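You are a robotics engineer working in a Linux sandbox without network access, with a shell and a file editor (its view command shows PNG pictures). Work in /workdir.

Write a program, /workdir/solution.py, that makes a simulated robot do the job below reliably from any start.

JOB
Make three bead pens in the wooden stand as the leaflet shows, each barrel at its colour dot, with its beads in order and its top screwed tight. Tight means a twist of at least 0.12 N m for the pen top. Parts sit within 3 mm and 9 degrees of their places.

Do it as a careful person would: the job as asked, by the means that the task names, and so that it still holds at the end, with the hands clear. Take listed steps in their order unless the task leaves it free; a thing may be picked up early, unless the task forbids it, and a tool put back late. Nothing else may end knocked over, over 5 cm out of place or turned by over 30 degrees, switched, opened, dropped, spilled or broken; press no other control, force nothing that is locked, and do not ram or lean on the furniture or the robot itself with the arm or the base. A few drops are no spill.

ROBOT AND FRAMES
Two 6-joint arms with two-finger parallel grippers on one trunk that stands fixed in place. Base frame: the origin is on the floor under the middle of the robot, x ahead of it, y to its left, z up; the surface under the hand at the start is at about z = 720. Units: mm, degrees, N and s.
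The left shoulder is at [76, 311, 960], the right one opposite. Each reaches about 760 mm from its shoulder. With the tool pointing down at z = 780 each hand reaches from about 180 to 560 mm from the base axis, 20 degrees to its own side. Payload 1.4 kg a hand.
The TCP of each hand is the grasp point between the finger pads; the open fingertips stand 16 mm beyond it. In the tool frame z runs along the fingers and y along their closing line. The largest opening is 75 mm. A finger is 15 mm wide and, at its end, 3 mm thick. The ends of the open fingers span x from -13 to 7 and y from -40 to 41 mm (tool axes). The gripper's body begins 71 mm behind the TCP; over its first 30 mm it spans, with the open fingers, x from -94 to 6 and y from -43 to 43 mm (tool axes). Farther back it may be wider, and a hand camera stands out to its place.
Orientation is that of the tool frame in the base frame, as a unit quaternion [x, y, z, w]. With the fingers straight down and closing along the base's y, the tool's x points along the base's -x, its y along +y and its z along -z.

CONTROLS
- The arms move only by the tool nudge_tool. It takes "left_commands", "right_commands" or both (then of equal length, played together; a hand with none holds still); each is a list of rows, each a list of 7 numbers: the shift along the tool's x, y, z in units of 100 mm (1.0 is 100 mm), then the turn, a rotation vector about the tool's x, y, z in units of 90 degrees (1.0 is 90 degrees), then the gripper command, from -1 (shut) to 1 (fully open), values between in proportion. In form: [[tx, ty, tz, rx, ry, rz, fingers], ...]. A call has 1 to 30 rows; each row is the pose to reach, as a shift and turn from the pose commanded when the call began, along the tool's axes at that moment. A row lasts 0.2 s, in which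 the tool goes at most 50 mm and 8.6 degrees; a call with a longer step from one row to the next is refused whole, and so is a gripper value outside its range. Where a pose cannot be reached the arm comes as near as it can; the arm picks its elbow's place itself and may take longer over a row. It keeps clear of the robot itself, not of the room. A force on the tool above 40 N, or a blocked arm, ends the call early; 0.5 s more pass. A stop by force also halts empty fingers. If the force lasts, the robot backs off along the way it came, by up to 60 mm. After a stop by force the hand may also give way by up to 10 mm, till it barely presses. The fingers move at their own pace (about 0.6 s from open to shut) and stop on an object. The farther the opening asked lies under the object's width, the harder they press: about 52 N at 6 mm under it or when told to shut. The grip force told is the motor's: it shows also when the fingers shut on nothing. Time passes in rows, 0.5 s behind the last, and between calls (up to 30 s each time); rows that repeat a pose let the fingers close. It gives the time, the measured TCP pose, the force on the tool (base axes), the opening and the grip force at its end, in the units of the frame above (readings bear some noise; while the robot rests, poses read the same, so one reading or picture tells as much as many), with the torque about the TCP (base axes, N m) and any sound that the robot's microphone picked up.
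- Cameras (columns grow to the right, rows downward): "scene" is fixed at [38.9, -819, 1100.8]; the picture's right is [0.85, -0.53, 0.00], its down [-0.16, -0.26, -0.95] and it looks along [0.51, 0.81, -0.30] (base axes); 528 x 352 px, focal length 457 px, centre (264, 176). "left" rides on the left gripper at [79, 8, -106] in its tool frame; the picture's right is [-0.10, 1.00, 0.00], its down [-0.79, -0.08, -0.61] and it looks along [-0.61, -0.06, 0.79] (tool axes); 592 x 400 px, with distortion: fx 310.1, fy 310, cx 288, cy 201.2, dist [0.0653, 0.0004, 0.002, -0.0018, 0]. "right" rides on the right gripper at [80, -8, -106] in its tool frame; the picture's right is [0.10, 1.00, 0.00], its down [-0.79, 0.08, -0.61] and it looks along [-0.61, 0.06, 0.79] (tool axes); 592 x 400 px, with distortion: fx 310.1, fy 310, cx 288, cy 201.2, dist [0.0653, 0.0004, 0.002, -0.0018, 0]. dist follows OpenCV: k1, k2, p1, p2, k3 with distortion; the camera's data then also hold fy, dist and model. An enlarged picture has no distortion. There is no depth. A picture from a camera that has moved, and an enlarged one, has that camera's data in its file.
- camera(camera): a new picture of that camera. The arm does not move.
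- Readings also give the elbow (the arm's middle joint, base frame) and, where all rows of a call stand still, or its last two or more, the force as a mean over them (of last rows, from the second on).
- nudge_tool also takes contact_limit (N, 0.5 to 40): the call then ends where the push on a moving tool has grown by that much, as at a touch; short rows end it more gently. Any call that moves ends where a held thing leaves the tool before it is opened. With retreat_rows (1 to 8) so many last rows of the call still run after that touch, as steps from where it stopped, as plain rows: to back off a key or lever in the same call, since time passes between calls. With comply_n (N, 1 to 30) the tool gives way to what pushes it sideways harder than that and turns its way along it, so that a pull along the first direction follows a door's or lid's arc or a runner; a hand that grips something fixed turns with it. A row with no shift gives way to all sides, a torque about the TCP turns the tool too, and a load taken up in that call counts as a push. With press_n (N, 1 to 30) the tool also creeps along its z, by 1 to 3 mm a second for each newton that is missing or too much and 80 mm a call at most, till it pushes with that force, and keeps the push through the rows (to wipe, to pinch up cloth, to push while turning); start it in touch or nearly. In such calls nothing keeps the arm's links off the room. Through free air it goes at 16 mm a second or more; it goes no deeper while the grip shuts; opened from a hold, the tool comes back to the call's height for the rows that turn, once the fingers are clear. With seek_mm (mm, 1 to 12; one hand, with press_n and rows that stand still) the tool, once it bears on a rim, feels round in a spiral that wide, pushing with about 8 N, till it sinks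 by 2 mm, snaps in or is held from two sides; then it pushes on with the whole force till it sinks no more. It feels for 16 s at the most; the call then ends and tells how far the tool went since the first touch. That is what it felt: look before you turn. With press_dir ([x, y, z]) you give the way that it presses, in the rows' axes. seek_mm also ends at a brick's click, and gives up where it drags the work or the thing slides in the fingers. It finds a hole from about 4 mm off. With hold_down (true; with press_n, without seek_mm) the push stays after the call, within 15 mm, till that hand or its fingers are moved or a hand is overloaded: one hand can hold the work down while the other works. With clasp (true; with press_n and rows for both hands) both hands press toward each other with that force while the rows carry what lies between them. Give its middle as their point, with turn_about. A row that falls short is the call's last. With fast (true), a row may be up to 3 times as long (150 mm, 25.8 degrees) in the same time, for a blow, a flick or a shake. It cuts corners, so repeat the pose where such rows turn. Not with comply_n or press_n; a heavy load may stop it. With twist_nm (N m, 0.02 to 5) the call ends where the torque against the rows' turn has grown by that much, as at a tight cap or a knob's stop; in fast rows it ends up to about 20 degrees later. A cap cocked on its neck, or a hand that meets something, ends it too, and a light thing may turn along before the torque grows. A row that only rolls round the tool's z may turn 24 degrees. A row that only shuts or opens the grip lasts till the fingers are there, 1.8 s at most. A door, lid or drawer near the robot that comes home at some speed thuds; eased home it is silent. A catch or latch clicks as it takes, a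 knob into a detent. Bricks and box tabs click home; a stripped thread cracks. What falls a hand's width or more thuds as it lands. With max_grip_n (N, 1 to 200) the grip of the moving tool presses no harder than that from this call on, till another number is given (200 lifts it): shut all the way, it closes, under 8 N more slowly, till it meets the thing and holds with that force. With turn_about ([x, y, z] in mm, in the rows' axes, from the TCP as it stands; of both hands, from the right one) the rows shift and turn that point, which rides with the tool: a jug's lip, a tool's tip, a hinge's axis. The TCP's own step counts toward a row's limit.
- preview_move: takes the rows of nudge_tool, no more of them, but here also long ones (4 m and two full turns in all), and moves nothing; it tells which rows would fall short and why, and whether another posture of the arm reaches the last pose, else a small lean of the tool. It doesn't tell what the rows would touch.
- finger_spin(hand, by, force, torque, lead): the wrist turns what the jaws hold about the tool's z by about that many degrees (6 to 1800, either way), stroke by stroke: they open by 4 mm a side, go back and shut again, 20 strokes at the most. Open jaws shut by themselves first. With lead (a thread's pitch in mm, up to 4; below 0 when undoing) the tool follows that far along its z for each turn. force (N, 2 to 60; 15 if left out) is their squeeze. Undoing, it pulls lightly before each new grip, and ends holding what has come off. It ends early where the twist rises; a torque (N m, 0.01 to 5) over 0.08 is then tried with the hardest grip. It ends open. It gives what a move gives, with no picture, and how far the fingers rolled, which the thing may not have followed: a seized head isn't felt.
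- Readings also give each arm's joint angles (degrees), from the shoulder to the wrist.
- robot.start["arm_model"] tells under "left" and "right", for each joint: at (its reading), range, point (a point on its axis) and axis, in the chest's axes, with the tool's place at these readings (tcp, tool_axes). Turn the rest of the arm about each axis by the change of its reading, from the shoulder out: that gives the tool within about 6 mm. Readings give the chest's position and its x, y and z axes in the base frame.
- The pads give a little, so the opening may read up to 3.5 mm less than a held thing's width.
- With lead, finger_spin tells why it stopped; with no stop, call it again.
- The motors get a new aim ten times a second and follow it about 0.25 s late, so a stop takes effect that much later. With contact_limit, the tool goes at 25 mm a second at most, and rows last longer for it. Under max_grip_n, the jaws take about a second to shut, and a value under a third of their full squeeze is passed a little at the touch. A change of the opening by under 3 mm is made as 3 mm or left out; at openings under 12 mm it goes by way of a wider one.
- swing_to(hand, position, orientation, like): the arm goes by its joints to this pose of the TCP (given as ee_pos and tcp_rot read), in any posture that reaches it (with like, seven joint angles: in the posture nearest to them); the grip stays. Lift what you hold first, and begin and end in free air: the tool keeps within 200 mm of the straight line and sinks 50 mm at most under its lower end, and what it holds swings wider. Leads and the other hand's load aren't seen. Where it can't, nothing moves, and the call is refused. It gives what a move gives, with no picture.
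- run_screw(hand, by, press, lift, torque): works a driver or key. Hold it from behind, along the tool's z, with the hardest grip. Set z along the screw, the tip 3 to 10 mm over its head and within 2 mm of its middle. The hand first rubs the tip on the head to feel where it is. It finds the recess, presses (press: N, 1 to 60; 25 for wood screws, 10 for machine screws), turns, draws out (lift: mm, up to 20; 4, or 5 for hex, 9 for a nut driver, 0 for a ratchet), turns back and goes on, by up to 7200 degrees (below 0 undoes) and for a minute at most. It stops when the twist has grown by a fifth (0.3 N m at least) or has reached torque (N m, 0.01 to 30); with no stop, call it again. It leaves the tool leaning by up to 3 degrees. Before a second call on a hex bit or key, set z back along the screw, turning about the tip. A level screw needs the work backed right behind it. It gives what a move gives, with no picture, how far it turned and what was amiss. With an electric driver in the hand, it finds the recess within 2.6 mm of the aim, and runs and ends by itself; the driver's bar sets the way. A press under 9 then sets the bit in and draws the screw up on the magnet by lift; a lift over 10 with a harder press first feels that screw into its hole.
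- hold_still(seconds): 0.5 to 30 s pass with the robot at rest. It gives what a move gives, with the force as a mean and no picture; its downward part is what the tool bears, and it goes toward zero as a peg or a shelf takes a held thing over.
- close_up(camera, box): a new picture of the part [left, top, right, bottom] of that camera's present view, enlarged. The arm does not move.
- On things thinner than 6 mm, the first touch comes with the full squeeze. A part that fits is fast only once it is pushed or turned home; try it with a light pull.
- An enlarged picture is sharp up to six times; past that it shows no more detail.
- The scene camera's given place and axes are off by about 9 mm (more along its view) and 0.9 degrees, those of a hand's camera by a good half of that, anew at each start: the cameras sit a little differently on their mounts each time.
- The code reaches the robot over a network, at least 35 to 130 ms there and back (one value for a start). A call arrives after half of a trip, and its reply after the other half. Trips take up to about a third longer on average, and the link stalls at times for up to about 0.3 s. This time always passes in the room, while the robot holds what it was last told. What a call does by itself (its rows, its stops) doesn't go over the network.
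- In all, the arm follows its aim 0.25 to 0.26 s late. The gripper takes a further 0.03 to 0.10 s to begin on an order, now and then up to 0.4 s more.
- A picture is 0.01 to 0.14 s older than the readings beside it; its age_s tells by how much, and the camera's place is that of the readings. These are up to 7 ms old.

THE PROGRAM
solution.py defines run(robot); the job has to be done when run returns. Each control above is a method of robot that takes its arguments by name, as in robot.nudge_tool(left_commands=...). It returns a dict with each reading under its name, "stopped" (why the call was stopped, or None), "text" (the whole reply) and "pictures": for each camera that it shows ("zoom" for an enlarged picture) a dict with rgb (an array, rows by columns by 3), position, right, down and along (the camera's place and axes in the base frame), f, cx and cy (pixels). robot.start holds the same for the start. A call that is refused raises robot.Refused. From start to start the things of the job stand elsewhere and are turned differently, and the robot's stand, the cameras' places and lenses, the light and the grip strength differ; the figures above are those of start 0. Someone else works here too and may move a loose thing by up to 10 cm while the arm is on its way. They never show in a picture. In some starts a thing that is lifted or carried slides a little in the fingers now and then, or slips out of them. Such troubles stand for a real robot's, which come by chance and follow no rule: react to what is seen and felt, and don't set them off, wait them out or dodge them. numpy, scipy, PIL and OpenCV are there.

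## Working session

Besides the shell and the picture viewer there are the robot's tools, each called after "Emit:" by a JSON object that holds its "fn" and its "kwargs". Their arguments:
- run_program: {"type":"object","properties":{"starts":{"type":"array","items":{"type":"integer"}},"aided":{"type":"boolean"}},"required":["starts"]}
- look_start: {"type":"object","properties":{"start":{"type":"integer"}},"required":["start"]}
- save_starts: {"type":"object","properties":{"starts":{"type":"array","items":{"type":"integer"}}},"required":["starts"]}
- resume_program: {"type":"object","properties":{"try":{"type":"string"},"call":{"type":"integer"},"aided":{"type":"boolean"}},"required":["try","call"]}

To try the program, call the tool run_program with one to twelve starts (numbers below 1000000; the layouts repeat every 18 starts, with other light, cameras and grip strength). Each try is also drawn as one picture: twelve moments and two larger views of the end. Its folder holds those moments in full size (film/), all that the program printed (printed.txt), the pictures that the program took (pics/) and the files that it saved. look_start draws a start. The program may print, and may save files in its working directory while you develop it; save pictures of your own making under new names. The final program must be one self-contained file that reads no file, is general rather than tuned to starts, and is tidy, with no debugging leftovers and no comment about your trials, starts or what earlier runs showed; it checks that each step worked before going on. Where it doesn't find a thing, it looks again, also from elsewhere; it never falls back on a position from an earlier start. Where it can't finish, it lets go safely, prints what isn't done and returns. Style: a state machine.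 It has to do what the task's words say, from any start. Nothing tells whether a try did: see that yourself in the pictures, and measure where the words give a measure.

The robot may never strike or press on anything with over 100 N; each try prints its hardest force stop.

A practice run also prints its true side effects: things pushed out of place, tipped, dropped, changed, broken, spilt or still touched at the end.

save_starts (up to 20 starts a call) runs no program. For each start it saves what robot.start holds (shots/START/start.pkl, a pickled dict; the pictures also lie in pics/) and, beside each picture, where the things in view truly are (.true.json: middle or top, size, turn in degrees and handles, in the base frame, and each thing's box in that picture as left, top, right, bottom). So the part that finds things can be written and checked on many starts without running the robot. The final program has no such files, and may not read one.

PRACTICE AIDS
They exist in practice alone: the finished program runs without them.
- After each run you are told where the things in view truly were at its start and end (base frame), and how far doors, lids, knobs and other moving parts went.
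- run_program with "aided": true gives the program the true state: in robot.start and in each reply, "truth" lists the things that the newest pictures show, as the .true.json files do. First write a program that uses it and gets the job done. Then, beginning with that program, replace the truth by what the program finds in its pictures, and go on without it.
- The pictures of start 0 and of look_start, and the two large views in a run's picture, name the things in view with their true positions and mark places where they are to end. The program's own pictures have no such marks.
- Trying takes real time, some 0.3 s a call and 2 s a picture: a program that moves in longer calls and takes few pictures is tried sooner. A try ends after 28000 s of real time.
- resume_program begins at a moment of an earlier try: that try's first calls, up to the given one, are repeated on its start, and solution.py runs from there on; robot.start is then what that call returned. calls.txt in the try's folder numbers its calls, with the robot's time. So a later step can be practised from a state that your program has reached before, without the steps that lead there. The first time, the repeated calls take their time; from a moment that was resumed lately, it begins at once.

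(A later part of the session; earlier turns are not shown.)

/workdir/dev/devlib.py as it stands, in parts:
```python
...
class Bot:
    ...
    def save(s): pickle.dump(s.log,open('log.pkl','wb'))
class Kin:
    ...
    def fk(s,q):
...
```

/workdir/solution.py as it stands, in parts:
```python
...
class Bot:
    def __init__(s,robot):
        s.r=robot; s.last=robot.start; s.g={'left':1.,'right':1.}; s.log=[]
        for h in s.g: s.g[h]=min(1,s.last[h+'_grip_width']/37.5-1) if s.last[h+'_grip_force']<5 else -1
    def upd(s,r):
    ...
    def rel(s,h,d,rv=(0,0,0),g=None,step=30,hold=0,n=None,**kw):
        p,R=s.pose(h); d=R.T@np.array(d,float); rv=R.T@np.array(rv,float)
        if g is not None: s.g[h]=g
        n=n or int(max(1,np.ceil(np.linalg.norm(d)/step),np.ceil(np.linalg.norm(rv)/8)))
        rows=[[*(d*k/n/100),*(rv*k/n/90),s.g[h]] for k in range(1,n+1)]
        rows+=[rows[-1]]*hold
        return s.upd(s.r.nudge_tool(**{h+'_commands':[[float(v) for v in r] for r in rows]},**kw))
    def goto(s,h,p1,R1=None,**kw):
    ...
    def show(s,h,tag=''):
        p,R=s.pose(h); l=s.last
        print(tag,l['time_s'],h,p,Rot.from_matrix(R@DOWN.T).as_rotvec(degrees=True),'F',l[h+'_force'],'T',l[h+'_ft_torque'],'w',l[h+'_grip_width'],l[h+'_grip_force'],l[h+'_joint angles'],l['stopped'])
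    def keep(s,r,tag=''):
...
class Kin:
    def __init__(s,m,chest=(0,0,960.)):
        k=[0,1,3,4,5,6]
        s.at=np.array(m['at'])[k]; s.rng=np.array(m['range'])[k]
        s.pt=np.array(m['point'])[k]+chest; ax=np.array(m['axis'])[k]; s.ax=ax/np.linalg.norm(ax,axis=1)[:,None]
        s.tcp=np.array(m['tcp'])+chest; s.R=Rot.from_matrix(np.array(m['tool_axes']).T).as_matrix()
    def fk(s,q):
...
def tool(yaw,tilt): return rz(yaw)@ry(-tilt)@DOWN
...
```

View /workdir/pics/m.png

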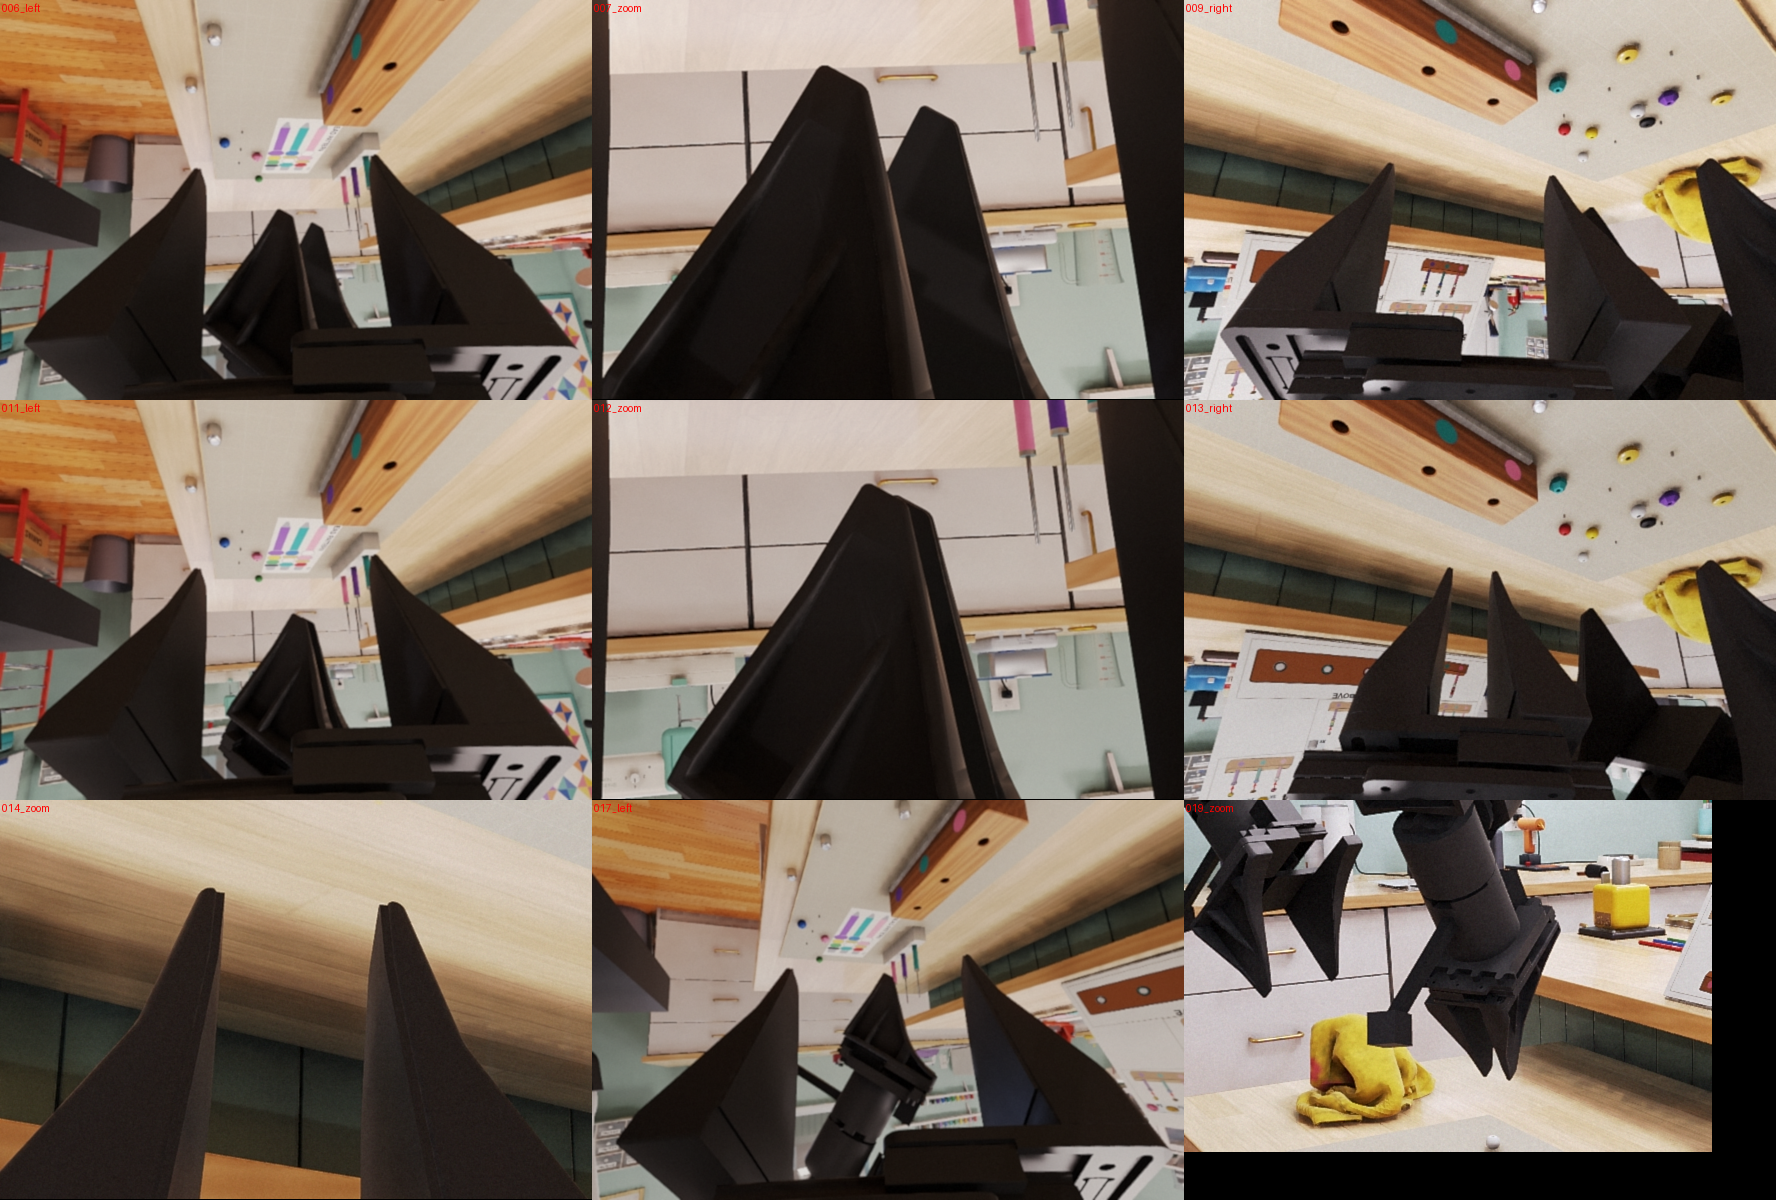

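```bash
cd /workdir/dev; python3 - <<'E'
from devlib import *
np.set_printoptions(precision=3)
for run,s,h in (('006_start0',0,'right'),('008_start0',0,'left'),('008_start8',8,'left')):
    K=Kin(pickle.load(open(f'../shots/{s}/start.pkl','rb'))['arm_model'][h])
    L=[l for l in pickle.load(open(f'../runs/{run}/log.pkl','rb')) if l[0]!='pic' and h+'_force' in l[3]]
    E=[];T=[];Dr=[];Q=[]
    for l in L:
        p,R,J=K.fk(l[2]); tau=(J[:3]*180/np.pi/1000).T@np.array(l[3][h+'_force'])+J[3:].T@np.array(l[3][h+'_ft_torque'])
        E.append(l[1][-1]-l[2]);T.append(tau);Dr.append(l[1][-1]-l[1][0]);Q.append(l[2])
    E=np.array(E);T=np.array(T);Dr=np.array(Dr)
    print(run,len(E))
    for j in range(6):
        c=np.polyfit(E[:,j],T[:,j],1); r=T[:,j]-np.polyval(c,E[:,j])
        up=Dr[:,j]>2; dn=Dr[:,j]<-2
        print(j,'Nm/deg %.3f off %.3f resid %.3f'%(c[0],c[1],r.std()),'lag+ %.2f sd %.2f lag- %.2f sd %.2f'%(E[up,j].mean(),E[up,j].std(),E[dn,j].mean(),E[dn,j].std()) if up.sum()>2 and dn.sum()>2 else '')
E
cd ..; python3 - <<'E'
import pickle,numpy as np,cv2
L=[l for l in pickle.load(open('runs/009_start0/log.pkl','rb')) if 'pictures' in l[1]] if 0 else None
from PIL import Image
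a=Image.open('runs/009_start0/pics/007_zoom.png').rotate(180).point(lambda v:255*(v/255)**.5)
b=Image.open('runs/009_start0/pics/014_zoom.png').rotate(180).point(lambda v:255*(v/255)**.5)
W=Image.new('RGB',(1184,400)); W.paste(a,(0,0)); W.paste(b,(592,0)); W.save('pics/m.png')
E
```

```text
006_start0 331
0 Nm/deg -0.352 off 0.006 resid 0.229 lag+ 0.26 sd 0.27 lag- -0.29 sd 0.17
1 Nm/deg -0.143 off 0.028 resid 0.349 lag+ 1.20 sd 0.23 lag- -0.12 sd 0.59
2 Nm/deg -0.696 off -0.372 resid 0.535 lag+ -0.71 sd 0.53 lag- -1.72 sd 0.45
3 Nm/deg -0.042 off 0.097 resid 0.396 lag+ 1.58 sd 0.36 lag- 0.13 sd 0.64
4 Nm/deg -0.049 off 0.006 resid 0.090 lag+ 0.53 sd 0.11 lag- -0.40 sd 0.35
5 Nm/deg -0.048 off -0.008 resid 0.036 lag+ 0.73 sd 0.19 lag- -0.42 sd 0.38
008_start0 83
0 Nm/deg -0.255 off -0.029 resid 0.262 lag+ 0.24 sd 0.16 lag- -0.41 sd 0.21
1 Nm/deg 0.023 off 0.138 resid 0.460 lag+ 1.12 sd 0.26 lag- -1.22 sd 0.40
2 Nm/deg -1.020 off -0.081 resid 0.546 lag+ 0.62 sd 0.19 lag- -1.16 sd 0.35
3 Nm/deg 0.359 off 0.020 resid 0.652 lag+ 0.78 sd 0.26 lag- -0.70 sd 0.28
4 Nm/deg -0.031 off 0.003 resid 0.149 lag+ 0.77 sd 0.19 lag- -0.86 sd 0.28
5 Nm/deg -0.070 off -0.004 resid 0.081 lag+ 0.67 sd 0.22 lag- -0.69 sd 0.22
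008_start8 83
0 Nm/deg 0.001 off -0.017 resid 0.208 lag+ -0.09 sd 2.71 lag- -2.35 sd 2.43
1 Nm/deg -0.000 off -0.009 resid 0.372 lag+ -7.29 sd 7.88 lag- -7.60 sd 8.59
2 Nm/deg 0.001 off 0.026 resid 0.918 lag+ 9.02 sd 8.63 lag- 9.44 sd 9.44
3 Nm/deg -0.005 off 0.002 resid 0.603 lag+ -5.90 sd 6.44 lag- -7.48 sd 6.99
4 Nm/deg -0.006 off 0.006 resid 0.127 lag+ 1.57 sd 3.30 lag- -1.70 sd 1.80
5 Nm/deg -0.002 off 0.005 resid 0.076 lag+ 6.28 sd 5.40 lag- 3.29 sd 4.39
```

View /workdir/pics/m.png

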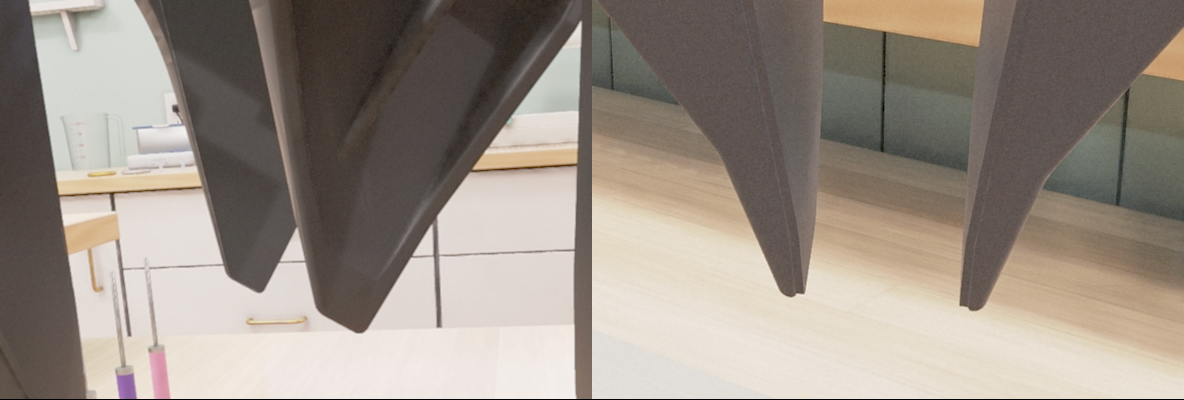

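```bash
cd /workdir/dev; python3 - <<'E'
from devlib import *
L=[l for l in pickle.load(open(f'../runs/008_start8/log.pkl','rb')) if l[0]!='pic']
for l in L:
    ks=[k for k in l[3] if k.startswith('left ') and 'allow' not in k]
    if ks: print(l[1][-1],l[1][-1]-l[2],l[3].get('left_ee_pos'),[(k,l[3][k]) for k in ks])
# finger outline from the side pictures
import json
c=json.load(open('../runs/009_start0/pics/007_zoom.json'))
S=pickle.load(open(f'../runs/009_start0/log.pkl','rb'))
l=[l for l in S if l[0]=='' and isinstance(l[1],dict) and 'zoom' in l[1].get('pictures',{})][0]
p=np.array(l[2]['right_ee_pos']);R=Rot.from_quat(l[2]['right_tcp_rot']).as_matrix()
for name,y,pts in (('far',-37.5,[(262,293),(228,276),(300,225),(180,100)]),('near',39,[(360,333),(318,312),(440,215),(575,25),(255,5)])):
  for u,v in pts:
    u=592-u;v=400-v
    d=np.array(c['along'])+np.array(c['right'])*(u-c['cx'])/c['f']+np.array(c['down'])*(v-c['cy'])/c['f']
    o=R.T@(np.array(c['position'])-p); d=R.T@d; print(name,o+d*(y-o[1])/d[1])
E
```

```text
[ 20.38 -18.77 167.51  -1.57 121.87  39.29] [10.32 -8.78 10.09 -5.68 13.45 19.79] [296.0, 297.4, 818.2] [('left hand out of reach, approached as far as the arm can', "row 16 (row 16: the arm would meet the robot's body; short by 6.0 mm and 4.0 degrees)")]
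far [  9.51 -37.5   15.52]
far [ -1.53 -37.5   16.29]
far [  9.01 -37.5   -6.74]
far [-37.07 -37.5  -17.78]
near [11.51 39.   12.85]
near [ 1.1 39.  13.6]
near [ 13.55  39.   -17.16]
near [ 18.08  39.   -66.52]
near [-40.96  39.   -30.23]
```

```bash
mkdir -p /workdir/src; cd /workdir; cat > src/00_head.py <<'E'
"""Makes three bead pens in the wooden stand, in the order of the leaflet.

Units are mm and degrees, in the robot's base frame.
"""
import itertools
from dataclasses import dataclass, field

import cv2
import numpy as np
from scipy import ndimage, sparse
from scipy.optimize import least_squares
from scipy.spatial.transform import Rotation

UP = np.array([0.0, 0.0, 1.0])


class Trouble(Exception):
    """A step did not work; the state machine decides what follows."""


def unit(v):
    return v / np.linalg.norm(v, axis=-1, keepdims=True)


def wrap(angle, period=360.0):
    return (angle + period / 2) % period - period / 2


def heading(v):
    return np.degrees(np.arctan2(v[..., 1], v[..., 0]))


def level(angle):
    """The level unit vector with this heading."""
    a = np.radians(angle)
    return np.stack([np.cos(a), np.sin(a), np.zeros_like(a)], axis=-1)


def turn(axis, angle):
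    """Rotation matrices about one unit axis, for one angle or many."""
    x, y, z = axis
    cross = np.array([[0, -z, y], [z, 0, -x], [-y, x, 0]])
    a = np.radians(np.asarray(angle, float))[..., None, None]
    return np.eye(3) + np.sin(a) * cross + (1 - np.cos(a)) * (cross @ cross)


def spin(rotvec):
    return Rotation.from_rotvec(rotvec, degrees=True).as_matrix()


def rotvec(matrix):
    return Rotation.from_matrix(matrix).as_rotvec(degrees=True)


def attitude(yaw, tilt):
    """Tool axes with level jaws and the fingers leaning from straight down toward the heading yaw."""
    return turn(UP, yaw) @ turn((0, -1, 0), tilt) @ np.diag([-1.0, 1.0, -1.0])


def yaw_and_tilt(axes):
    yaw = heading(axes[:, 1]) - 90
    return wrap(yaw), np.degrees(np.arctan2(axes[:, 2] @ level(yaw), -axes[2, 2]))

E
cat > src/10_arm.py <<'E'

# ---------------------------------------------------------------- arms

JOINTS = [0, 1, 3, 4, 5, 6]
BACKLASH = np.array([0.15, 0.04, 0.03, 0.03, 0.07, 0.05])
FRICTION_LAG = np.array([0.40, 1.20, 0.70, 0.85, 0.70, 0.70])
FULL_OPENING = 75.0


class Chain:
    """Kinematics of one arm; every method takes one set of joint angles or many."""

    def __init__(self, model, chest, chest_axes):
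        self.zero = np.array(model["at"])[JOINTS]
        self.limits = np.array(model["range"])[JOINTS]
        self.points = chest + np.array(model["point"])[JOINTS] @ chest_axes
        self.axes = unit(np.array(model["axis"])[JOINTS] @ chest_axes)
        self.tcp = chest + np.array(model["tcp"]) @ chest_axes
        self.tool = Rotation.from_matrix((np.array(model["tool_axes"]) @ chest_axes).T).as_matrix()
        self.base = self.points[0] * [1, 1, 0]

    def links(self, q):
        rot, shift = np.broadcast_to(np.eye(3), q.shape[:-1] + (3, 3)), 0.0
        axes, points = [], []
        for j in range(6):
            axes.append(rot @ self.axes[j])
            points.append(rot @ self.points[j] + shift)
            rot = rot @ turn(self.axes[j], q[..., j] - self.zero[j])
            shift = points[j] - rot @ self.points[j]
        return rot @ self.tcp + shift, rot @ self.tool, np.stack(axes, -2), np.stack(points, -2)

    def pose(self, q):
        return self.links(q)[:2]

    def jacobian(self, q, point=np.zeros(3)):
        """Shift (mm) of a point of the tool and turn (degrees) of the tool per degree of each joint."""
        p, rot, axes, points = self.links(q)
        arms = (p + rot @ point)[..., None, :] - points
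        return np.concatenate([np.radians(np.cross(axes, arms)), axes], -1).swapaxes(-1, -2)

    def load(self, q):
        """Rough torque of gravity on each joint, N m."""
        p, rot, axes, points = self.links(q)
        masses = [(1, 1.2, points[..., 1:3, :].mean(-2)), (2, 1.0, points[..., 2:4, :].mean(-2)),
                  (3, 0.45, points[..., 4, :]), (5, 1.0, p + rot @ [-35.0, 0.0, -110.0])]
        return sum((np.arange(6) <= last) * (axes * np.cross(at[..., None, :] - points, -UP)).sum(-1) * kg
                   for last, kg, at in masses) * 9.81e-3

    def solve(self, p, rot):
        """Elbow-up joint angles for tool poses, and by how much they miss."""
        p, rot = np.asarray(p, float), np.asarray(rot, float)
        shape = np.broadcast_shapes(p.shape[:-1], rot.shape[:-2])
        q = np.broadcast_to([0.0, 25.0, 95.0, 30.0, 90.0, 0.0], shape + (6,)).copy()
        q[..., 0] = self.axes[0, 2] * heading(p - 120 * rot[..., 2] - self.base)
        weight = np.array([1, 1, 1, 4, 4, 4.0])
        for _ in range(40):
            at, axes = self.pose(q)
            twist = rotvec((rot @ axes.swapaxes(-1, -2)).reshape(-1, 3, 3)).reshape(shape + (3,))
            miss = np.concatenate([p - at, twist], -1) * weight
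            if np.abs(miss).max() < 0.01:
                break
            jac = self.jacobian(q) * weight[:, None]
            normal = jac.swapaxes(-1, -2) @ jac + 0.02 * np.eye(6)
            step = np.linalg.solve(normal, jac.swapaxes(-1, -2) @ miss[..., None])[..., 0]
            step *= 25 / np.maximum(np.abs(step).max(-1, keepdims=True), 25)
            q = np.clip(q + step, self.limits[:, 0], self.limits[:, 1])
        return q, np.linalg.norm(miss, axis=-1)


class Arm:
    """One arm with its gripper, driven joint by joint so that friction and sag can be made up for.

    q are the joint readings, aim the commanded joint angles, and errors the
    calibrated differences between the readings and the true arm.
    """

    # Joint offsets, joint flex, tool shift, camera shift, camera turn.
    USUAL_ERRORS = np.r_[np.zeros(6), 0, 0.04, 0.04, 0.3, 0.3, 0, np.zeros(9)]
    ERROR_SPREAD = np.r_[[0.7, 0.8, 1.0, 2.0, 2.0, 2.5], [1e-3, 0.05, 0.05, 0.4, 0.6, 1e-3],
                         [0.8] * 3, [6.0] * 3, [0.8] * 3]

    def __init__(self, robot, side):
        self.robot, self.side = robot, side
        start = robot.start
        self.chain = Chain(start["arm_model"][side], np.array(start["chest position"]),
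                           np.array(start["chest axes"]))
        picture = start["pictures"][side]
        self.lens = {key: picture[key] for key in ("f", "cx", "cy")}
        self.frame_size = np.array(picture["rgb"].shape[1::-1])
        self.mount_at = self.chain.tool.T @ (picture["position"] - self.chain.tcp)
        self.mount_axes = self.chain.tool.T @ camera_axes(picture)
        self.errors = self.USUAL_ERRORS.copy()
        self.lag = np.array([-FRICTION_LAG, FRICTION_LAG])
        self.kick = np.zeros((2, 6))
        self.slack = np.zeros(6)
        self.q = self.chain.zero.copy()
        self.aim = self.q.copy()
        self.in_step = False
        self.read(start)
        self.opening = self.width

    # ---- readings

    def read(self, reply):
        self.reply = reply
        self.width = reply[self.side + "_grip_width"]
        self.squeeze = reply[self.side + "_grip_force"]
        self.force = np.array(reply[self.side + "_force"])
        angles = np.array(reply[self.side + "_joint angles"])[JOINTS]
        axes = Rotation.from_quat(reply[self.side + "_tcp_rot"]).as_matrix()
        self.note(self.fit_joints(angles, np.array(reply[self.side + "_ee_pos"]), axes, 0.04))

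    def fit_joints(self, angles, p, axes, angle_noise):
        at, rot = self.chain.pose(angles)
        design = np.vstack([self.chain.jacobian(angles) / 0.06, np.eye(6) / angle_noise])
        miss = np.r_[p - at, rotvec(axes @ rot.T), np.zeros(6)] / 0.06
        return angles + np.linalg.lstsq(design, miss, rcond=None)[0]

    def note(self, q):
        self.slack = np.clip(self.slack + q - self.q, -BACKLASH, BACKLASH)
        self.q = q

    def bend(self, q, errors=None):
        errors = self.errors if errors is None else errors
        return errors[:6] + errors[6:12] * self.chain.load(q)

    def true_pose(self, q, errors=None):
        errors = self.errors if errors is None else errors
        p, rot = self.chain.pose(q + self.bend(q, errors))
        return p + rot @ errors[12:15], rot

    def camera_pose(self, q, errors=None):
        errors = self.errors if errors is None else errors
        p, rot = self.true_pose(q, errors)
        return p + rot @ (self.mount_at + errors[15:18]), rot @ self.mount_axes @ spin(errors[18:21])

    def pose(self):
        return self.true_pose(self.q - self.slack)

    def locate(self, point):
        p, rot = self.pose()
        return p + rot @ point

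    def joints_for(self, p, rot):
        q, miss = self.chain.solve(p - rot @ self.errors[12:15], rot)
        return q - self.bend(q), miss

    # ---- commands

    def rows(self, aims):
        p0, rot0 = self.chain.pose(self.aim)
        p, rot = self.chain.pose(np.asarray(aims))
        jaws = np.full(len(p), np.clip(2 * self.opening / FULL_OPENING - 1, -1, 1))
        return np.c_[(p - p0) @ rot0 / 100, rotvec(rot0.T @ rot) / 90, jaws].tolist()

    def resync(self):
        """Makes the commanded pose known again, after a call that ended early or fell short."""
        aim = self.q + self.lag.mean(0)
        p, rot = self.chain.pose(aim)
        try:
            self.read(self.robot.swing_to(hand=self.side, position=p.tolist(),
                                          orientation=Rotation.from_matrix(rot).as_quat().tolist(),
                                          like=np.insert(aim, 2, 0).tolist()))
        except self.robot.Refused:
            pass
        self.aim, self.in_step = aim, True

    def play(self, aims, **options):
        """Runs the joint aims as rows; tells whether all of them were reached."""
        if not self.in_step:
            self.resync()
        aims = np.clip(aims, self.chain.limits[:, 0] + 0.2, self.chain.limits[:, 1] - 0.2)
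        rows, last = [], self.aim
        for aim in aims:
            (p0, p1), (rot0, rot1) = self.chain.pose(np.array([last, aim]))
            count = int(max(np.linalg.norm(p1 - p0) / 45, np.linalg.norm(rotvec(rot0.T @ rot1)) / 7.8)) + 1
            rows += [last + (aim - last) * k / count for k in range(1, count + 1)]
            last = aim
        for first in range(0, len(rows), 30):
            batch = rows[first:first + 30]
            reply = self.robot.nudge_tool(**{self.side + "_commands": self.rows(batch)}, **options)
            self.aim = batch[-1]
            self.read(reply)
            if reply["stopped"] or "out of reach" in reply["text"]:
                self.in_step = False
                return False
        return True

    def follow(self, path, **options):
        """Follows a joint path, leading each joint by its friction lag."""
        aims, at, way = [], self.q.copy(), np.zeros(6)
        for q in path:
            moves = np.abs(q - at) > 0.2
            way = np.where(moves, np.sign(q - at), way)
            at = np.where(moves, q, at)
            aims.append(q + self.lead(way))
        before = self.q
        if not self.play(aims + [aims[-1]] * 2, **options):
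            return False
        for j in np.flatnonzero(way):
            if len(path) < 3 or abs(path[-1][j] - path[-3][j]) > 0.3:
                if abs(self.q[j] - before[j]) > 0.3:
                    self.learn(j, way[j], self.aim[j] - self.q[j], 0.4)
                    self.slack[j] = way[j] * BACKLASH[j]
        return True

    def lead(self, way):
        return self.lag.mean(0) + way * (self.lag[1] - self.lag[0]) / 2

    def learn(self, j, way, lag, rate):
        change = rate * np.clip(lag - self.lag[int(way > 0), j], -0.8, 0.8)
        self.lag[int(way > 0), j] += change
        self.lag[int(way < 0), j] += change / 2
        middle, half = self.lag[:, j].mean(), np.ptp(self.lag[:, j]) / 2
        self.lag[:, j] = middle + np.array([-1, 1]) * np.clip(half, 0.5 * FRICTION_LAG[j], 1.7 * FRICTION_LAG[j])

    def resting_aim(self):
        """The nearest aim at which no joint is about to slip."""
        middle, half = self.lag.mean(0), (self.lag[1] - self.lag[0]) / 2
        return self.q + middle + np.clip(self.aim - self.q - middle, -0.3 * half, 0.3 * half)

    def trim(self, step):
        """Turns joints by small steps: a short pulse makes a stuck joint slip only a little."""
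        way, before = np.sign(step), self.q
        side = (way > 0).astype(int), np.arange(6)
        rest, edge = self.resting_aim(), self.q + self.lead(way)
        large = np.abs(step) > 0.55
        small = (way != 0) & ~large
        pulse = rest + (edge + way * self.kick[side] + step - rest) / 0.62
        held = np.where(large, edge + step - 0.1 * way, rest)
        after = np.where(large, edge + step - 0.35 * way, rest)
        aims = [held] * (3 * large.any()) + [np.where(small, pulse, held), after, after]
        if not self.play(aims):
            return False
        moved = (self.q - before) * way
        for j in np.flatnonzero(large):
            self.learn(j, way[j], held[j] - self.q[j], 0.5)
        short = np.where(moved < 0.04, 0.18, np.clip(0.6 * (np.abs(step) - moved), -0.25, 0.1))
        self.kick[side] = np.clip(self.kick[side] + small * short, -0.6, 1.5)
        for j in np.flatnonzero((way == 0) & (np.abs(self.q - before) > 0.12)):
            self.lag[:, j] -= np.clip(self.q[j] - before[j], -0.25, 0.25)
        return True

    def settle(self, goal, axes, point=np.zeros(3), across=0.6, along=1.0, tries=14):
        """Brings a point of the tool to goal, within a level and an upright tolerance."""
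        tolerance = np.array([across, across, along, 2.0, 2.0, 2.0])
        effort = np.array([4.0, 3.0, 3.0, 1.2, 0.8, 1.5])
        for _ in range(tries):
            p, rot = self.pose()
            miss = np.r_[goal - p - rot @ point, rotvec(axes @ rot.T)] / tolerance
            if max(np.linalg.norm(miss[:2]), abs(miss[2]), np.abs(miss[3:]).max() / 1.5) < 1:
                return True
            jac = self.chain.jacobian(self.q, point) / tolerance[:, None]
            free = np.ones(6, bool)
            for _ in range(5):
                step = np.linalg.solve((jac * free).T @ (jac * free) + np.diag(0.1 * effort ** 2),
                                       (jac * free).T @ miss)
                worth = np.where(free, np.abs(step) * np.linalg.norm(jac, axis=0) / effort, np.inf)
                if worth.min() > 0.45 or free.sum() == 2:
                    break
                free[worth.argmin()] = False
            step[np.abs(step) * np.linalg.norm(jac, axis=0) < 0.3] = 0
            way = np.sign(step)
            if not self.trim(step + way * BACKLASH - np.abs(way) * self.slack):
                return False
        return False

    def route(self, stops, pace=25.0):
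        """Joint path through (position, yaw, tilt) stops, curving round the arm's base."""
        def polar(p, yaw, tilt):
            out = p - self.chain.base
            return np.array([np.hypot(*out[:2]), heading(out), p[2], wrap(yaw - heading(out)), tilt])

        p, rot = self.pose()
        last, knots = polar(p, *yaw_and_tilt(rot)), []
        for stop in stops:
            knot = polar(*stop)
            change = knot - last
            length = np.linalg.norm([change[0], np.radians(change[1]) * knot[0], change[2]])
            count = int(max(length / pace, np.hypot(change[1] + change[3], change[4]) / 5.5)) + 1
            knots += [last + change * k / count for k in range(1, count + 1)]
            last = knot
        radius, azimuth, z, yaw, tilt = np.array(knots).T
        points = self.chain.base + radius[:, None] * level(azimuth) + z[:, None] * UP
        return self.joints_for(points, attitude(azimuth + yaw, tilt))[0]

    def go(self, *stops, pace=25.0, **options):
        return self.follow(self.route(stops, pace), **options)

    def grip(self, opening, **options):
        self.opening = opening
        return self.play([self.resting_aim()] * 3, **options)


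def camera_axes(picture):
    return Rotation.from_matrix(np.c_[picture["right"], picture["down"], picture["along"]]).as_matrix()

E
cat > dev/t_motion.py <<'E'
import pickle,time
np.set_printoptions(precision=2,suppress=True,linewidth=160)
def run(robot):
    rng=np.random.default_rng(0); out=[]
    A={h:Arm(robot,h) for h in ('left','right')}
    A['left'].go((np.array([300,350,950.]),0,10)); 
    a=A['right']; q=a.q.copy(); a.resync(); print(a.reply['text'][-200:],a.q-q)
    n=[0]; play=a.play
    def counted(*k,**kw):
        n[0]+=1; q0=a.q.copy(); r=play(*k,**kw); out.append((np.array(k[0]),q0,a.q.copy(),a.lag.copy(),a.kick.copy())); return r
    a.play=counted
    for k in range(9):
        p=np.array([rng.uniform(380,520),rng.uniform(-200,0),rng.uniform(890,920)]); yaw=heading(p-a.chain.base)+rng.uniform(-15,15); t=rng.uniform(25,40)
        a.go((np.array([350,-350,930.]),0,20),(p+[0,0,30],yaw,t)); e0=a.pose()[0]-p-[0,0,30]
        a.go((p,yaw,t),pace=6); e1=a.pose()[0]-p
        s=[]
        for i in range(4):
            n[0]=0; ok=a.settle(p,attitude(yaw,t),across=.5,along=1.); s.append(n[0] if ok else -n[0]); p=p+rng.uniform(-2,2,3)
        print(e0,e1,s)
    print(a.lag,a.kick)
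    pickle.dump(out,open('log.pkl','wb'))
E
cat > b.sh <<'E'
#!/bin/bash
cd /workdir; cat src/[0-8]*.py "$@" > solution.py; python3 -m py_compile solution.py
E
chmod +x b.sh; ./b.sh dev/t_motion.py; python3 - <<'E'
import pickle,time,sys
sys.path.insert(0,'/workdir')
from solution import *
class R: start=pickle.load(open('/workdir/shots/0/start.pkl','rb'))
a=Arm(R,'right'); print(a.q,a.pose(),yaw_and_tilt(attitude(30,20)),a.mount_at)
t=time.time(); P=a.route([(np.array([350,-350,930.]),0,20),(np.array([500,-50,900.]),30,30)]); print(time.time()-t,len(P),P[-1],a.true_pose(P[-1]))
E
```

```text
[29.71 13.26 95.36 71.32 89.49 29.08] (array([ 302.76, -134.79,  953.33]), array([[-1.  , -0.01, -0.01],
       [-0.01,  1.  ,  0.  ],
       [ 0.01,  0.  , -1.  ]])) (np.float64(30.0), np.float64(20.0)) [  79.14   -7.19 -106.95]
0.0034155845642089844 27 [29.54 35.65 77.35 36.1  89.78 -0.38] (array([499.97, -50.01, 899.99]), array([[-0.75, -0.5 ,  0.43],
       [-0.43,  0.87,  0.25],
       [-0.5 ,  0.  , -0.87]]))
```

Emit:
{"fn": "run_program", "kwargs": {"starts": [0,1,2], "aided": true}}

```text
start 0: the program ran to its end; ended at 239 s after 152 calls; force stops 0; side effects: none; picture: runs/010_start0/film.png
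truly, at the start (base frame, mm): pen barrel middle [595.0, -370.0, 796.0], turned -90.0 degrees; round bead middle [465.0, 195.0, 733.0], turned -90.0 degrees; faceted bead middle [428.0, -328.0, 733.0], turned 148.0 degrees; flat bead middle [405.0, 250.0, 730.0], turned -90.0 degrees; round bead middle [540.0, 159.0, 733.0], turned -65.0 degrees; pen barrel middle [595.0, -270.0, 796.0], turned -90.0 degrees; round bead middle [375.0, -276.0, 733.0], turned -122.0 degrees; flat bead middle [427.0, 107.0, 730.0], turned 34.0 degrees; round bead middle [575.0, 245.0, 733.0], turned -3.0 degrees; faceted bead middle [488.0, 84.0, 733.0], turned -115.0 degrees; pen barrel middle [595.0, -320.0, 796.0], turned -90.0 degrees; faceted bead middle [434.0, 198.0, 733.0], turned -176.0 degrees; round bead middle [525.0, 195.0, 733.0], turned -90.0 degrees; round bead middle [442.0, -445.0, 733.0], turned -83.0 degrees; flat bead middle [473.0, 233.0, 730.0], turned 78.0 degrees; pen top middle [435.0, 0.0, 733.0], turned 177.0 degrees
truly, at the end (base frame, mm): pen barrel middle [595.0, -370.0, 796.0], turned -90.0 degrees; round bead middle [465.0, 195.0, 733.0], turned -90.0 degrees; faceted bead middle [428.0, -328.0, 733.0], turned 148.0 degrees; flat bead middle [405.0, 250.0, 730.0], turned -90.0 degrees; round bead middle [540.0, 159.0, 733.0], turned -65.0 degrees; pen barrel middle [595.0, -270.0, 796.0], turned -90.0 degrees; round bead middle [375.0, -276.0, 733.0], turned -122.0 degrees; flat bead middle [427.0, 107.0, 730.0], turned 34.0 degrees; round bead middle [575.0, 245.0, 733.0], turned -3.0 degrees; faceted bead middle [488.0, 84.0, 733.0], turned -115.0 degrees; pen barrel middle [595.0, -320.0, 796.0], turned -90.0 degrees; faceted bead middle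 [434.0, 198.0, 733.0], turned -176.0 degrees; round bead middle [525.0, 195.0, 733.0], turned -90.0 degrees; round bead middle [442.0, -445.0, 733.0], turned -83.0 degrees; flat bead middle [473.0, 233.0, 730.0], turned 78.0 degrees; pen top middle [435.0, 0.0, 733.0], turned 177.0 degrees
.1
right_joint angles: [29.8, 13.3, 0.0, 95.4, 71.2, 89.5, 29.1]
right_elbow: [130.0, -259.9, 1217.2]
chest position: [-0.1, 0.1, 959.9]
chest axes: [[1.0, 0.0, 0.0], [0.0, 1.0, 0.0], [0.0, 0.0, 1.0]] [ 0.05 -0.04  0.04 -0.05  0.03  0.01]
[-3.    0.29 -3.65] [0.5  0.27 0.12] [1, 4, 2, 9]
[-1.08 -1.06  1.21] [ 1.36 -0.01  0.54] [1, 3, 7, 3]
[-0.48  1.48 -0.67] [-0.54  0.78  0.54] [1, 1, 1, 7]
[-1.34  1.05 -3.28] [-0.13  1.71  1.17] [1, 1, 4, 4]
[-0.08 -0.67 -2.92] [ 0.71 -0.37  1.26] [6, 1, 6, 2]
[ 1.39  1.77 -0.41] [0.81 1.19 3.57] [6, 4, 3, 1]
[ 0.9  -0.23  2.68] [0.5  0.43 3.25] [6, 4, 3, 1]
[-1.89 -1.91 -5.03] [ 0.94 -2.3   0.32] [3, 6, 2, 0]
[0.76 1.58 0.61] [0.41 1.05 1.68] [3, 10, 8, 5]
[[-0.39 -1.31 -0.99 -0.88 -0.57 -0.58]
 [ 0.18  0.99  0.78  0.6   0.57  0.54]] [[0.43 0.34 0.43 0.2  0.21 0.  ]
 [0.67 0.3  0.23 0.07 0.17 0.04]]

start 1: the program ran to its end; ended at 303 s after 213 calls; force stops 0; side effects: none; picture: runs/010_start1/film.png
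truly, at the start (base frame, mm): pen barrel middle [495.0, -370.0, 796.0], turned -90.0 degrees; round bead middle [365.0, 195.0, 733.0], turned -90.0 degrees; faceted bead middle [312.0, -264.0, 733.0], turned 11.0 degrees; round bead middle [443.0, 118.0, 733.0], turned -49.0 degrees; pen barrel middle [495.0, -270.0, 796.0], turned -90.0 degrees; round bead middle [320.0, -189.0, 733.0], turned 26.0 degrees; flat bead middle [330.0, 131.0, 730.0], turned 151.0 degrees; round bead middle [400.0, 314.0, 733.0], turned 110.0 degrees; faceted bead middle [365.0, 140.0, 733.0], turned -90.0 degrees; pen barrel middle [495.0, -320.0, 796.0], turned -90.0 degrees; faceted bead middle [310.0, 234.0, 733.0], turned -10.0 degrees; round bead middle [466.0, 232.0, 733.0], turned -177.0 degrees; round bead middle [265.0, -397.0, 733.0], turned -123.0 degrees; flat bead middle [365.0, 250.0, 730.0], turned -90.0 degrees; pen top middle [324.0, -15.0, 733.0], turned 77.0 degrees; pen top middle [264.0, -56.0, 733.0], turned 180.0 degrees
truly, at the end (base frame, mm): pen barrel middle [495.0, -370.0, 796.0], turned -90.0 degrees; round bead middle [365.0, 195.0, 733.0], turned -90.0 degrees; faceted bead middle [312.0, -264.0, 733.0], turned 11.0 degrees; round bead middle [443.0, 118.0, 733.0], turned -49.0 degrees; pen barrel middle [495.0, -270.0, 796.0], turned -90.0 degrees; round bead middle [320.0, -189.0, 733.0], turned 26.0 degrees; flat bead middle [330.0, 131.0, 730.0], turned 151.0 degrees; round bead middle [400.0, 314.0, 733.0], turned 110.0 degrees; faceted bead middle [365.0, 140.0, 733.0], turned -90.0 degrees; pen barrel middle [495.0, -320.0, 796.0], turned -90.0 degrees; faceted bead middle [310.0, 234.0, 733.0], turned -10.0 degrees; round bead middle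 [466.0, 232.0, 733.0], turned -177.0 degrees; round bead middle [265.0, -397.0, 733.0], turned -123.0 degrees; flat bead middle [365.0, 250.0, 730.0], turned -90.0 degrees; pen top middle [324.0, -15.0, 733.0], turned 77.0 degrees; pen top middle [264.0, -56.0, 733.0], turned 180.0 degrees
.1
right_joint angles: [35.4, 23.1, 0.0, 82.1, 74.6, 90.8, 34.7]
right_elbow: [160.8, -228.0, 1203.0]
chest position: [0.1, -0.1, 960.0]
chest axes: [[1.0, 0.0, 0.0], [0.0, 1.0, 0.0], [0.0, 0.0, 1.0]] [ 0.02 -0.02  0.01 -0.    0.08  0.01]
[-3.8   1.28 -4.72] [-0.28 -0.42 -0.02] [2, 1, 4, 11]
[-0.07 -0.44  0.19] [1.39 0.19 1.76] [5, 1, 4, 5]
[ 0.11 -1.28 -3.35] [-0.41 -1.13  0.19] [5, 2, 9, 3]
[-0.5   0.19  1.9 ] [0.55 1.03 1.66] [1, -14, 7, 2]
[ 0.46 -1.09 -1.14] [ 0.88 -0.97 -0.43] [8, 1, -14, 7]
[-0.28  0.08  2.41] [0.71 0.64 0.16] [3, 2, -14, 9]
[-0.17  1.56  1.89] [-0.9  -0.15  0.27] [4, 4, 4, 1]
[-0.36 -0.6  -3.26] [-0.32 -0.5  -1.72] [4, 4, 3, 0]
[ 0.44 -1.29 -0.36] [ 0.54 -1.24  2.11] [1, -14, -14, 4]
[[-0.49 -1.18 -0.55 -0.79 -0.72 -0.66]
 [ 0.26  1.1   1.04  0.58  0.71  0.58]] [[ 0.16  0.75  0.04  0.22  0.23 -0.11]
 [ 1.5   0.    0.32  0.17 -0.09  0.09]]

start 2: the program ran to its end; ended at 309 s after 208 calls; force stops 0; side effects: none; picture: runs/010_start2/film.png
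truly, at the start (base frame, mm): pen barrel middle [495.0, -370.0, 796.0], turned -90.0 degrees; round bead middle [365.0, 195.0, 733.0], turned -90.0 degrees; faceted bead middle [239.0, -282.0, 728.0], turned -1.0 degrees; flat bead middle [307.0, 313.0, 730.0], turned 136.0 degrees; round bead middle [479.0, 130.0, 733.0], turned 74.0 degrees; pen barrel middle [495.0, -270.0, 796.0], turned -90.0 degrees; round bead middle [289.0, -215.0, 733.0], turned -54.0 degrees; flat bead middle [314.0, 98.0, 730.0], turned -4.0 degrees; round bead middle [465.0, 306.0, 733.0], turned 20.0 degrees; faceted bead middle [365.0, 140.0, 733.0], turned -90.0 degrees; pen barrel middle [495.0, -320.0, 796.0], turned -90.0 degrees; faceted bead middle [305.0, 195.0, 733.0], turned -90.0 degrees; round bead middle [403.0, 173.0, 733.0], turned -68.0 degrees; flat bead middle [342.0, 272.0, 730.0], turned -172.0 degrees; pen top middle [248.0, 78.0, 726.0], turned -85.0 degrees; pen top middle [301.0, -23.0, 733.0], turned 83.0 degrees
truly, at the end (base frame, mm): pen barrel middle [495.0, -370.0, 796.0], turned -90.0 degrees; round bead middle [365.0, 195.0, 733.0], turned -90.0 degrees; faceted bead middle [239.0, -282.0, 728.0], turned -1.0 degrees; flat bead middle [307.0, 313.0, 730.0], turned 136.0 degrees; round bead middle [479.0, 130.0, 733.0], turned 74.0 degrees; pen barrel middle [495.0, -270.0, 796.0], turned -90.0 degrees; round bead middle [289.0, -215.0, 733.0], turned -54.0 degrees; flat bead middle [314.0, 98.0, 730.0], turned -4.0 degrees; round bead middle [465.0, 306.0, 733.0], turned 20.0 degrees; faceted bead middle [365.0, 140.0, 733.0], turned -90.0 degrees; pen barrel middle [495.0, -320.0, 796.0], turned -90.0 degrees; faceted bead middle [305.0, 195.0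, 733.0], turned -90.0 degrees; round bead middle [403.0, 173.0, 733.0], turned -68.0 degrees; flat bead middle [342.0, 272.0, 730.0], turned -172.0 degrees; pen top middle [248.0, 78.0, 726.0], turned -85.0 degrees; pen top middle [301.0, -23.0, 733.0], turned 83.0 degrees
.1
right_joint angles: [30.8, 14.8, 0.0, 88.2, 77.0, 89.5, 29.9]
right_elbow: [135.0, -255.0, 1215.1]
chest position: [0.1, -0.1, 960.1]
chest axes: [[1.0, 0.0, 0.0], [0.0, 1.0, 0.0], [0.0, 0.0, 1.0]] [ 0.03  0.   -0.   -0.   -0.01  0.01]
[-1.7   0.35 -4.64] [-0.42 -0.22 -0.64] [0, 1, 3, 9]
[-2.42  0.68 -0.56] [0.88 0.95 1.07] [4, 3, 1, 3]
[-1.12 -0.63 -2.83] [ 0.66 -2.06  1.2 ] [1, 0, 1, 1]
[1.91 3.65 2.06] [0.16 0.48 1.51] [3, 7, -14, 9]
[-1.56 -0.29 -0.41] [ 0.65  0.35 -0.33] [1, 1, 2, 12]
[ 0.3  -0.43  0.23] [ 0.75 -0.3   0.1 ] [2, 11, -14, 5]
[-0.4   0.83  2.57] [ 1.26 -0.58  1.75] [1, 1, 5, -14]
[-0.86  0.17 -1.56] [-0.05  0.54 -1.03] [12, 2, 1, 1]
[-1.13  0.41  4.73] [-0.2   0.59  1.61] [5, -14, 13, 9]
[[-0.36 -1.18 -1.11 -0.74 -0.4  -0.71]
 [ 0.43  1.23  0.76  0.78  0.61  0.63]] [[ 0.21  0.48 -0.21  0.24 -0.02  0.  ]
 [ 1.44 -0.19  0.86 -0.17  0.04  0.01]]
```

```bash
cd /workdir; python3 - <<'E'
import pickle,numpy as np
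np.set_printoptions(precision=2,suppress=True,linewidth=170,sign=' ',floatmode='fixed')
for s,rng in ((1,range(18,36)),(2,range(108,126))):
    L=pickle.load(open(f'runs/010_start{s}/log.pkl','rb'))
    # find longest run of small calls
    best=(0,0);c=0
    for i,l in enumerate(L):
        c=c+1 if len(l[0])<=6 else 0
        if c>best[0]: best=(c,i)
    for l in L[best[1]-22:best[1]-4]:
        a,q0,q1,lag,kick=l; k=np.abs(a-q0-lag.mean(0)).argmax(0)
        print(len(a),'peak',(a[k,range(6)]-q0)[:5],'rest',(a[-1]-q0)[:5],'moved',(q1-q0)[:5])
    print()
E
```

```text
3 peak [ 3.49 -0.11 -0.22 -1.98  0.19] rest [-0.14 -0.11 -0.22 -0.00  0.19] moved [ 0.02  0.00 -0.01 -0.33 -0.00]
3 peak [ 3.47 -0.11 -0.21  1.22  0.19] rest [-0.16 -0.11 -0.21  0.10  0.19] moved [ 0.12  0.01  0.01  0.04 -0.00]
3 peak [ 3.35 -0.12 -0.22  1.47  0.19] rest [-0.28 -0.12 -0.22  0.06  0.19] moved [ 0.07 -0.01 -0.01  0.04  0.09]
3 peak [ 3.25 -0.11 -0.21  0.02  0.10] rest [-0.30 -0.11 -0.21  0.02  0.10] moved [-0.11 -0.01  0.03 -0.06 -0.01]
3 peak [ 3.36 -0.10 -0.24  0.08  0.11] rest [-0.19 -0.10 -0.24  0.08  0.11] moved [ 0.09 -0.02  0.12  0.03  0.03]
3 peak [ 3.39 -0.08 -0.35 -1.87 -2.19] rest [-0.28 -0.08 -0.35  0.05  0.08] moved [ 0.06  0.03 -0.06 -0.65 -0.24]
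3 peak [ 3.37 -0.12  1.36  1.62 -1.83] rest [-0.30 -0.12 -0.29  0.10  0.21] moved [-0.01  0.01  0.01  0.33 -0.09]
3 peak [ 3.38 -0.13 -0.31  1.67  0.21] rest [-0.29 -0.13 -0.31 -0.23  0.21] moved [-0.22 -0.01 -0.01  0.39 -0.09]
3 peak [ 3.57 -0.11 -0.29 -1.36  0.21] rest [-0.09 -0.11 -0.29 -0.31  0.21] moved [ 0.40  0.05 -0.07 -0.20  0.10]
3 peak [ 3.17 -0.17 -0.22 -0.11  1.33] rest [-0.30 -0.17 -0.22 -0.11  0.11] moved [-0.12 -0.02 -0.19  0.02  0.29]
3 peak [ 3.32  2.44  1.63 -0.13 -0.19] rest [-0.18 -0.15 -0.03 -0.13 -0.19] moved [-0.00  0.55  0.02  0.01  0.09]
3 peak [ 3.37 -3.55 -0.05  1.41 -0.22] rest [-0.18 -0.38 -0.05 -0.13 -0.22] moved [ 0.02 -0.46 -0.01  0.16 -0.08]
3 peak [ 3.34  1.96 -0.04 -0.29 -0.14] rest [-0.20  0.08 -0.04 -0.29 -0.14] moved [ 0.03  0.11 -0.07  0.01  0.02]
3 peak [ 3.31 -0.03 -0.01  1.46 -0.16] rest [-0.23 -0.03 -0.01 -0.30 -0.16] moved [-0.15  0.02 -0.26  0.00 -0.05]
3 peak [ 3.47 -0.06  2.51 -0.30 -0.11] rest [-0.09 -0.06  0.24 -0.30 -0.11] moved [ 0.01 -0.04  0.61 -0.02  0.02]
3 peak [ 3.46 -0.01 -0.24 -1.47 -0.14] rest [-0.10 -0.01 -0.24 -0.28 -0.14] moved [-0.11  0.02 -0.28  0.04 -0.09]
3 peak [ 3.60 -0.03  0.04 -0.31 -0.04] rest [-0.09 -0.03  0.04 -0.31 -0.04] moved [ 0.03 -0.03 -0.11  0.01  0.00]
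3 peak [ 3.59 -0.00  0.15  1.79 -0.05] rest [-0.13 -0.00  0.15 -0.31 -0.05] moved [ 0.07  0.02  0.01  0.32  0.06]

6 peak [ 3.36  2.39  1.30  1.41  0.04] rest [-0.17 -0.14 -0.44  1.16  0.04] moved [ 0.09  0.51 -0.09  0.77  0.01]
3 peak [ 3.42 -0.34  1.76 -2.13 -2.06] rest [-0.17 -0.34 -0.44  0.25  0.03] moved [-0.15 -0.01  0.21 -0.28 -0.31]
3 peak [ 3.59 -0.33  1.73 -1.87  0.32] rest [-0.02 -0.33 -0.65  0.25  0.32] moved [-0.02 -0.01 -0.50  0.19  0.00]
3 peak [ 3.61  2.21  2.00  1.53  0.32] rest [-0.00 -0.32 -0.44  0.06  0.32] moved [ 0.01  0.97  0.07  0.79  0.06]
6 peak [ 3.60 -1.68 -2.26 -2.00  0.26] rest [-0.01 -1.43 -0.51 -0.20  0.26] moved [-0.16 -0.51 -0.06 -0.47  0.05]
6 peak [ 0.76 -2.95 -0.45  0.25 -1.93] rest [ 0.51 -0.34 -0.45  0.25  0.21] moved [ 0.22 -0.41  0.01  0.01 -0.52]
3 peak [ 3.53  0.07  2.46 -2.36  1.70] rest [ 0.15  0.07 -0.46  0.25  0.32] moved [ 0.18  0.06  0.25 -0.57  0.50]
3 peak [ 3.45  0.02  2.40  1.00  1.28] rest [-0.04  0.02 -0.71  0.25  0.00] moved [ 0.08 -0.04  0.09  0.21  0.13]
3 peak [ 3.38  0.06  2.42  0.04  0.00] rest [-0.09  0.06 -0.79  0.04  0.00] moved [-0.05 -0.01  0.13  0.03 -0.05]
3 peak [ 3.46  0.07 -0.92  0.02  0.06] rest [-0.03  0.07 -0.92  0.02  0.06] moved [ 0.05 -0.03  0.02 -0.05  0.10]
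3 peak [ 3.41  0.10 -0.94 -1.53  0.00] rest [-0.09  0.10 -0.94  0.07  0.00] moved [ 0.26 -0.01 -0.13 -0.24 -0.08]
3 peak [-0.09  0.11  2.76  0.90  1.66] rest [-0.09  0.11 -0.82  0.25  0.08] moved [ 0.07  0.05  0.00  0.18  0.32]
3 peak [-0.09  0.06  2.99  0.07  1.59] rest [-0.09  0.06 -0.82  0.07  0.00] moved [ 0.17 -0.04  0.39  0.02  0.18]
6 peak [-0.26  0.10 -0.88 -1.86  1.17] rest [-0.26  0.10 -0.88  0.05  0.92] moved [-0.17  0.04 -0.01 -0.40  0.63]
3 peak [-0.82 -3.06 -0.87 -1.63 -1.81] rest [-0.08  0.07 -0.87  0.25  0.26] moved [-0.14 -0.32  0.02 -0.20 -0.51]
3 peak [-0.89  0.39 -0.88  0.25  1.36] rest [ 0.05  0.39 -0.88  0.25  0.26] moved [-0.02  0.04 -0.26  0.10  0.30]
3 peak [-1.12  1.37 -0.62  1.02 -0.04] rest [ 0.08  0.35 -0.62  0.15 -0.04] moved [-0.09  0.03 -0.05 -0.04 -0.01]
3 peak [ 0.15  1.67 -0.56  1.45  1.31] rest [ 0.15  0.31 -0.56  0.19 -0.03] moved [-0.02 -0.00  0.01  0.12  0.13]
```

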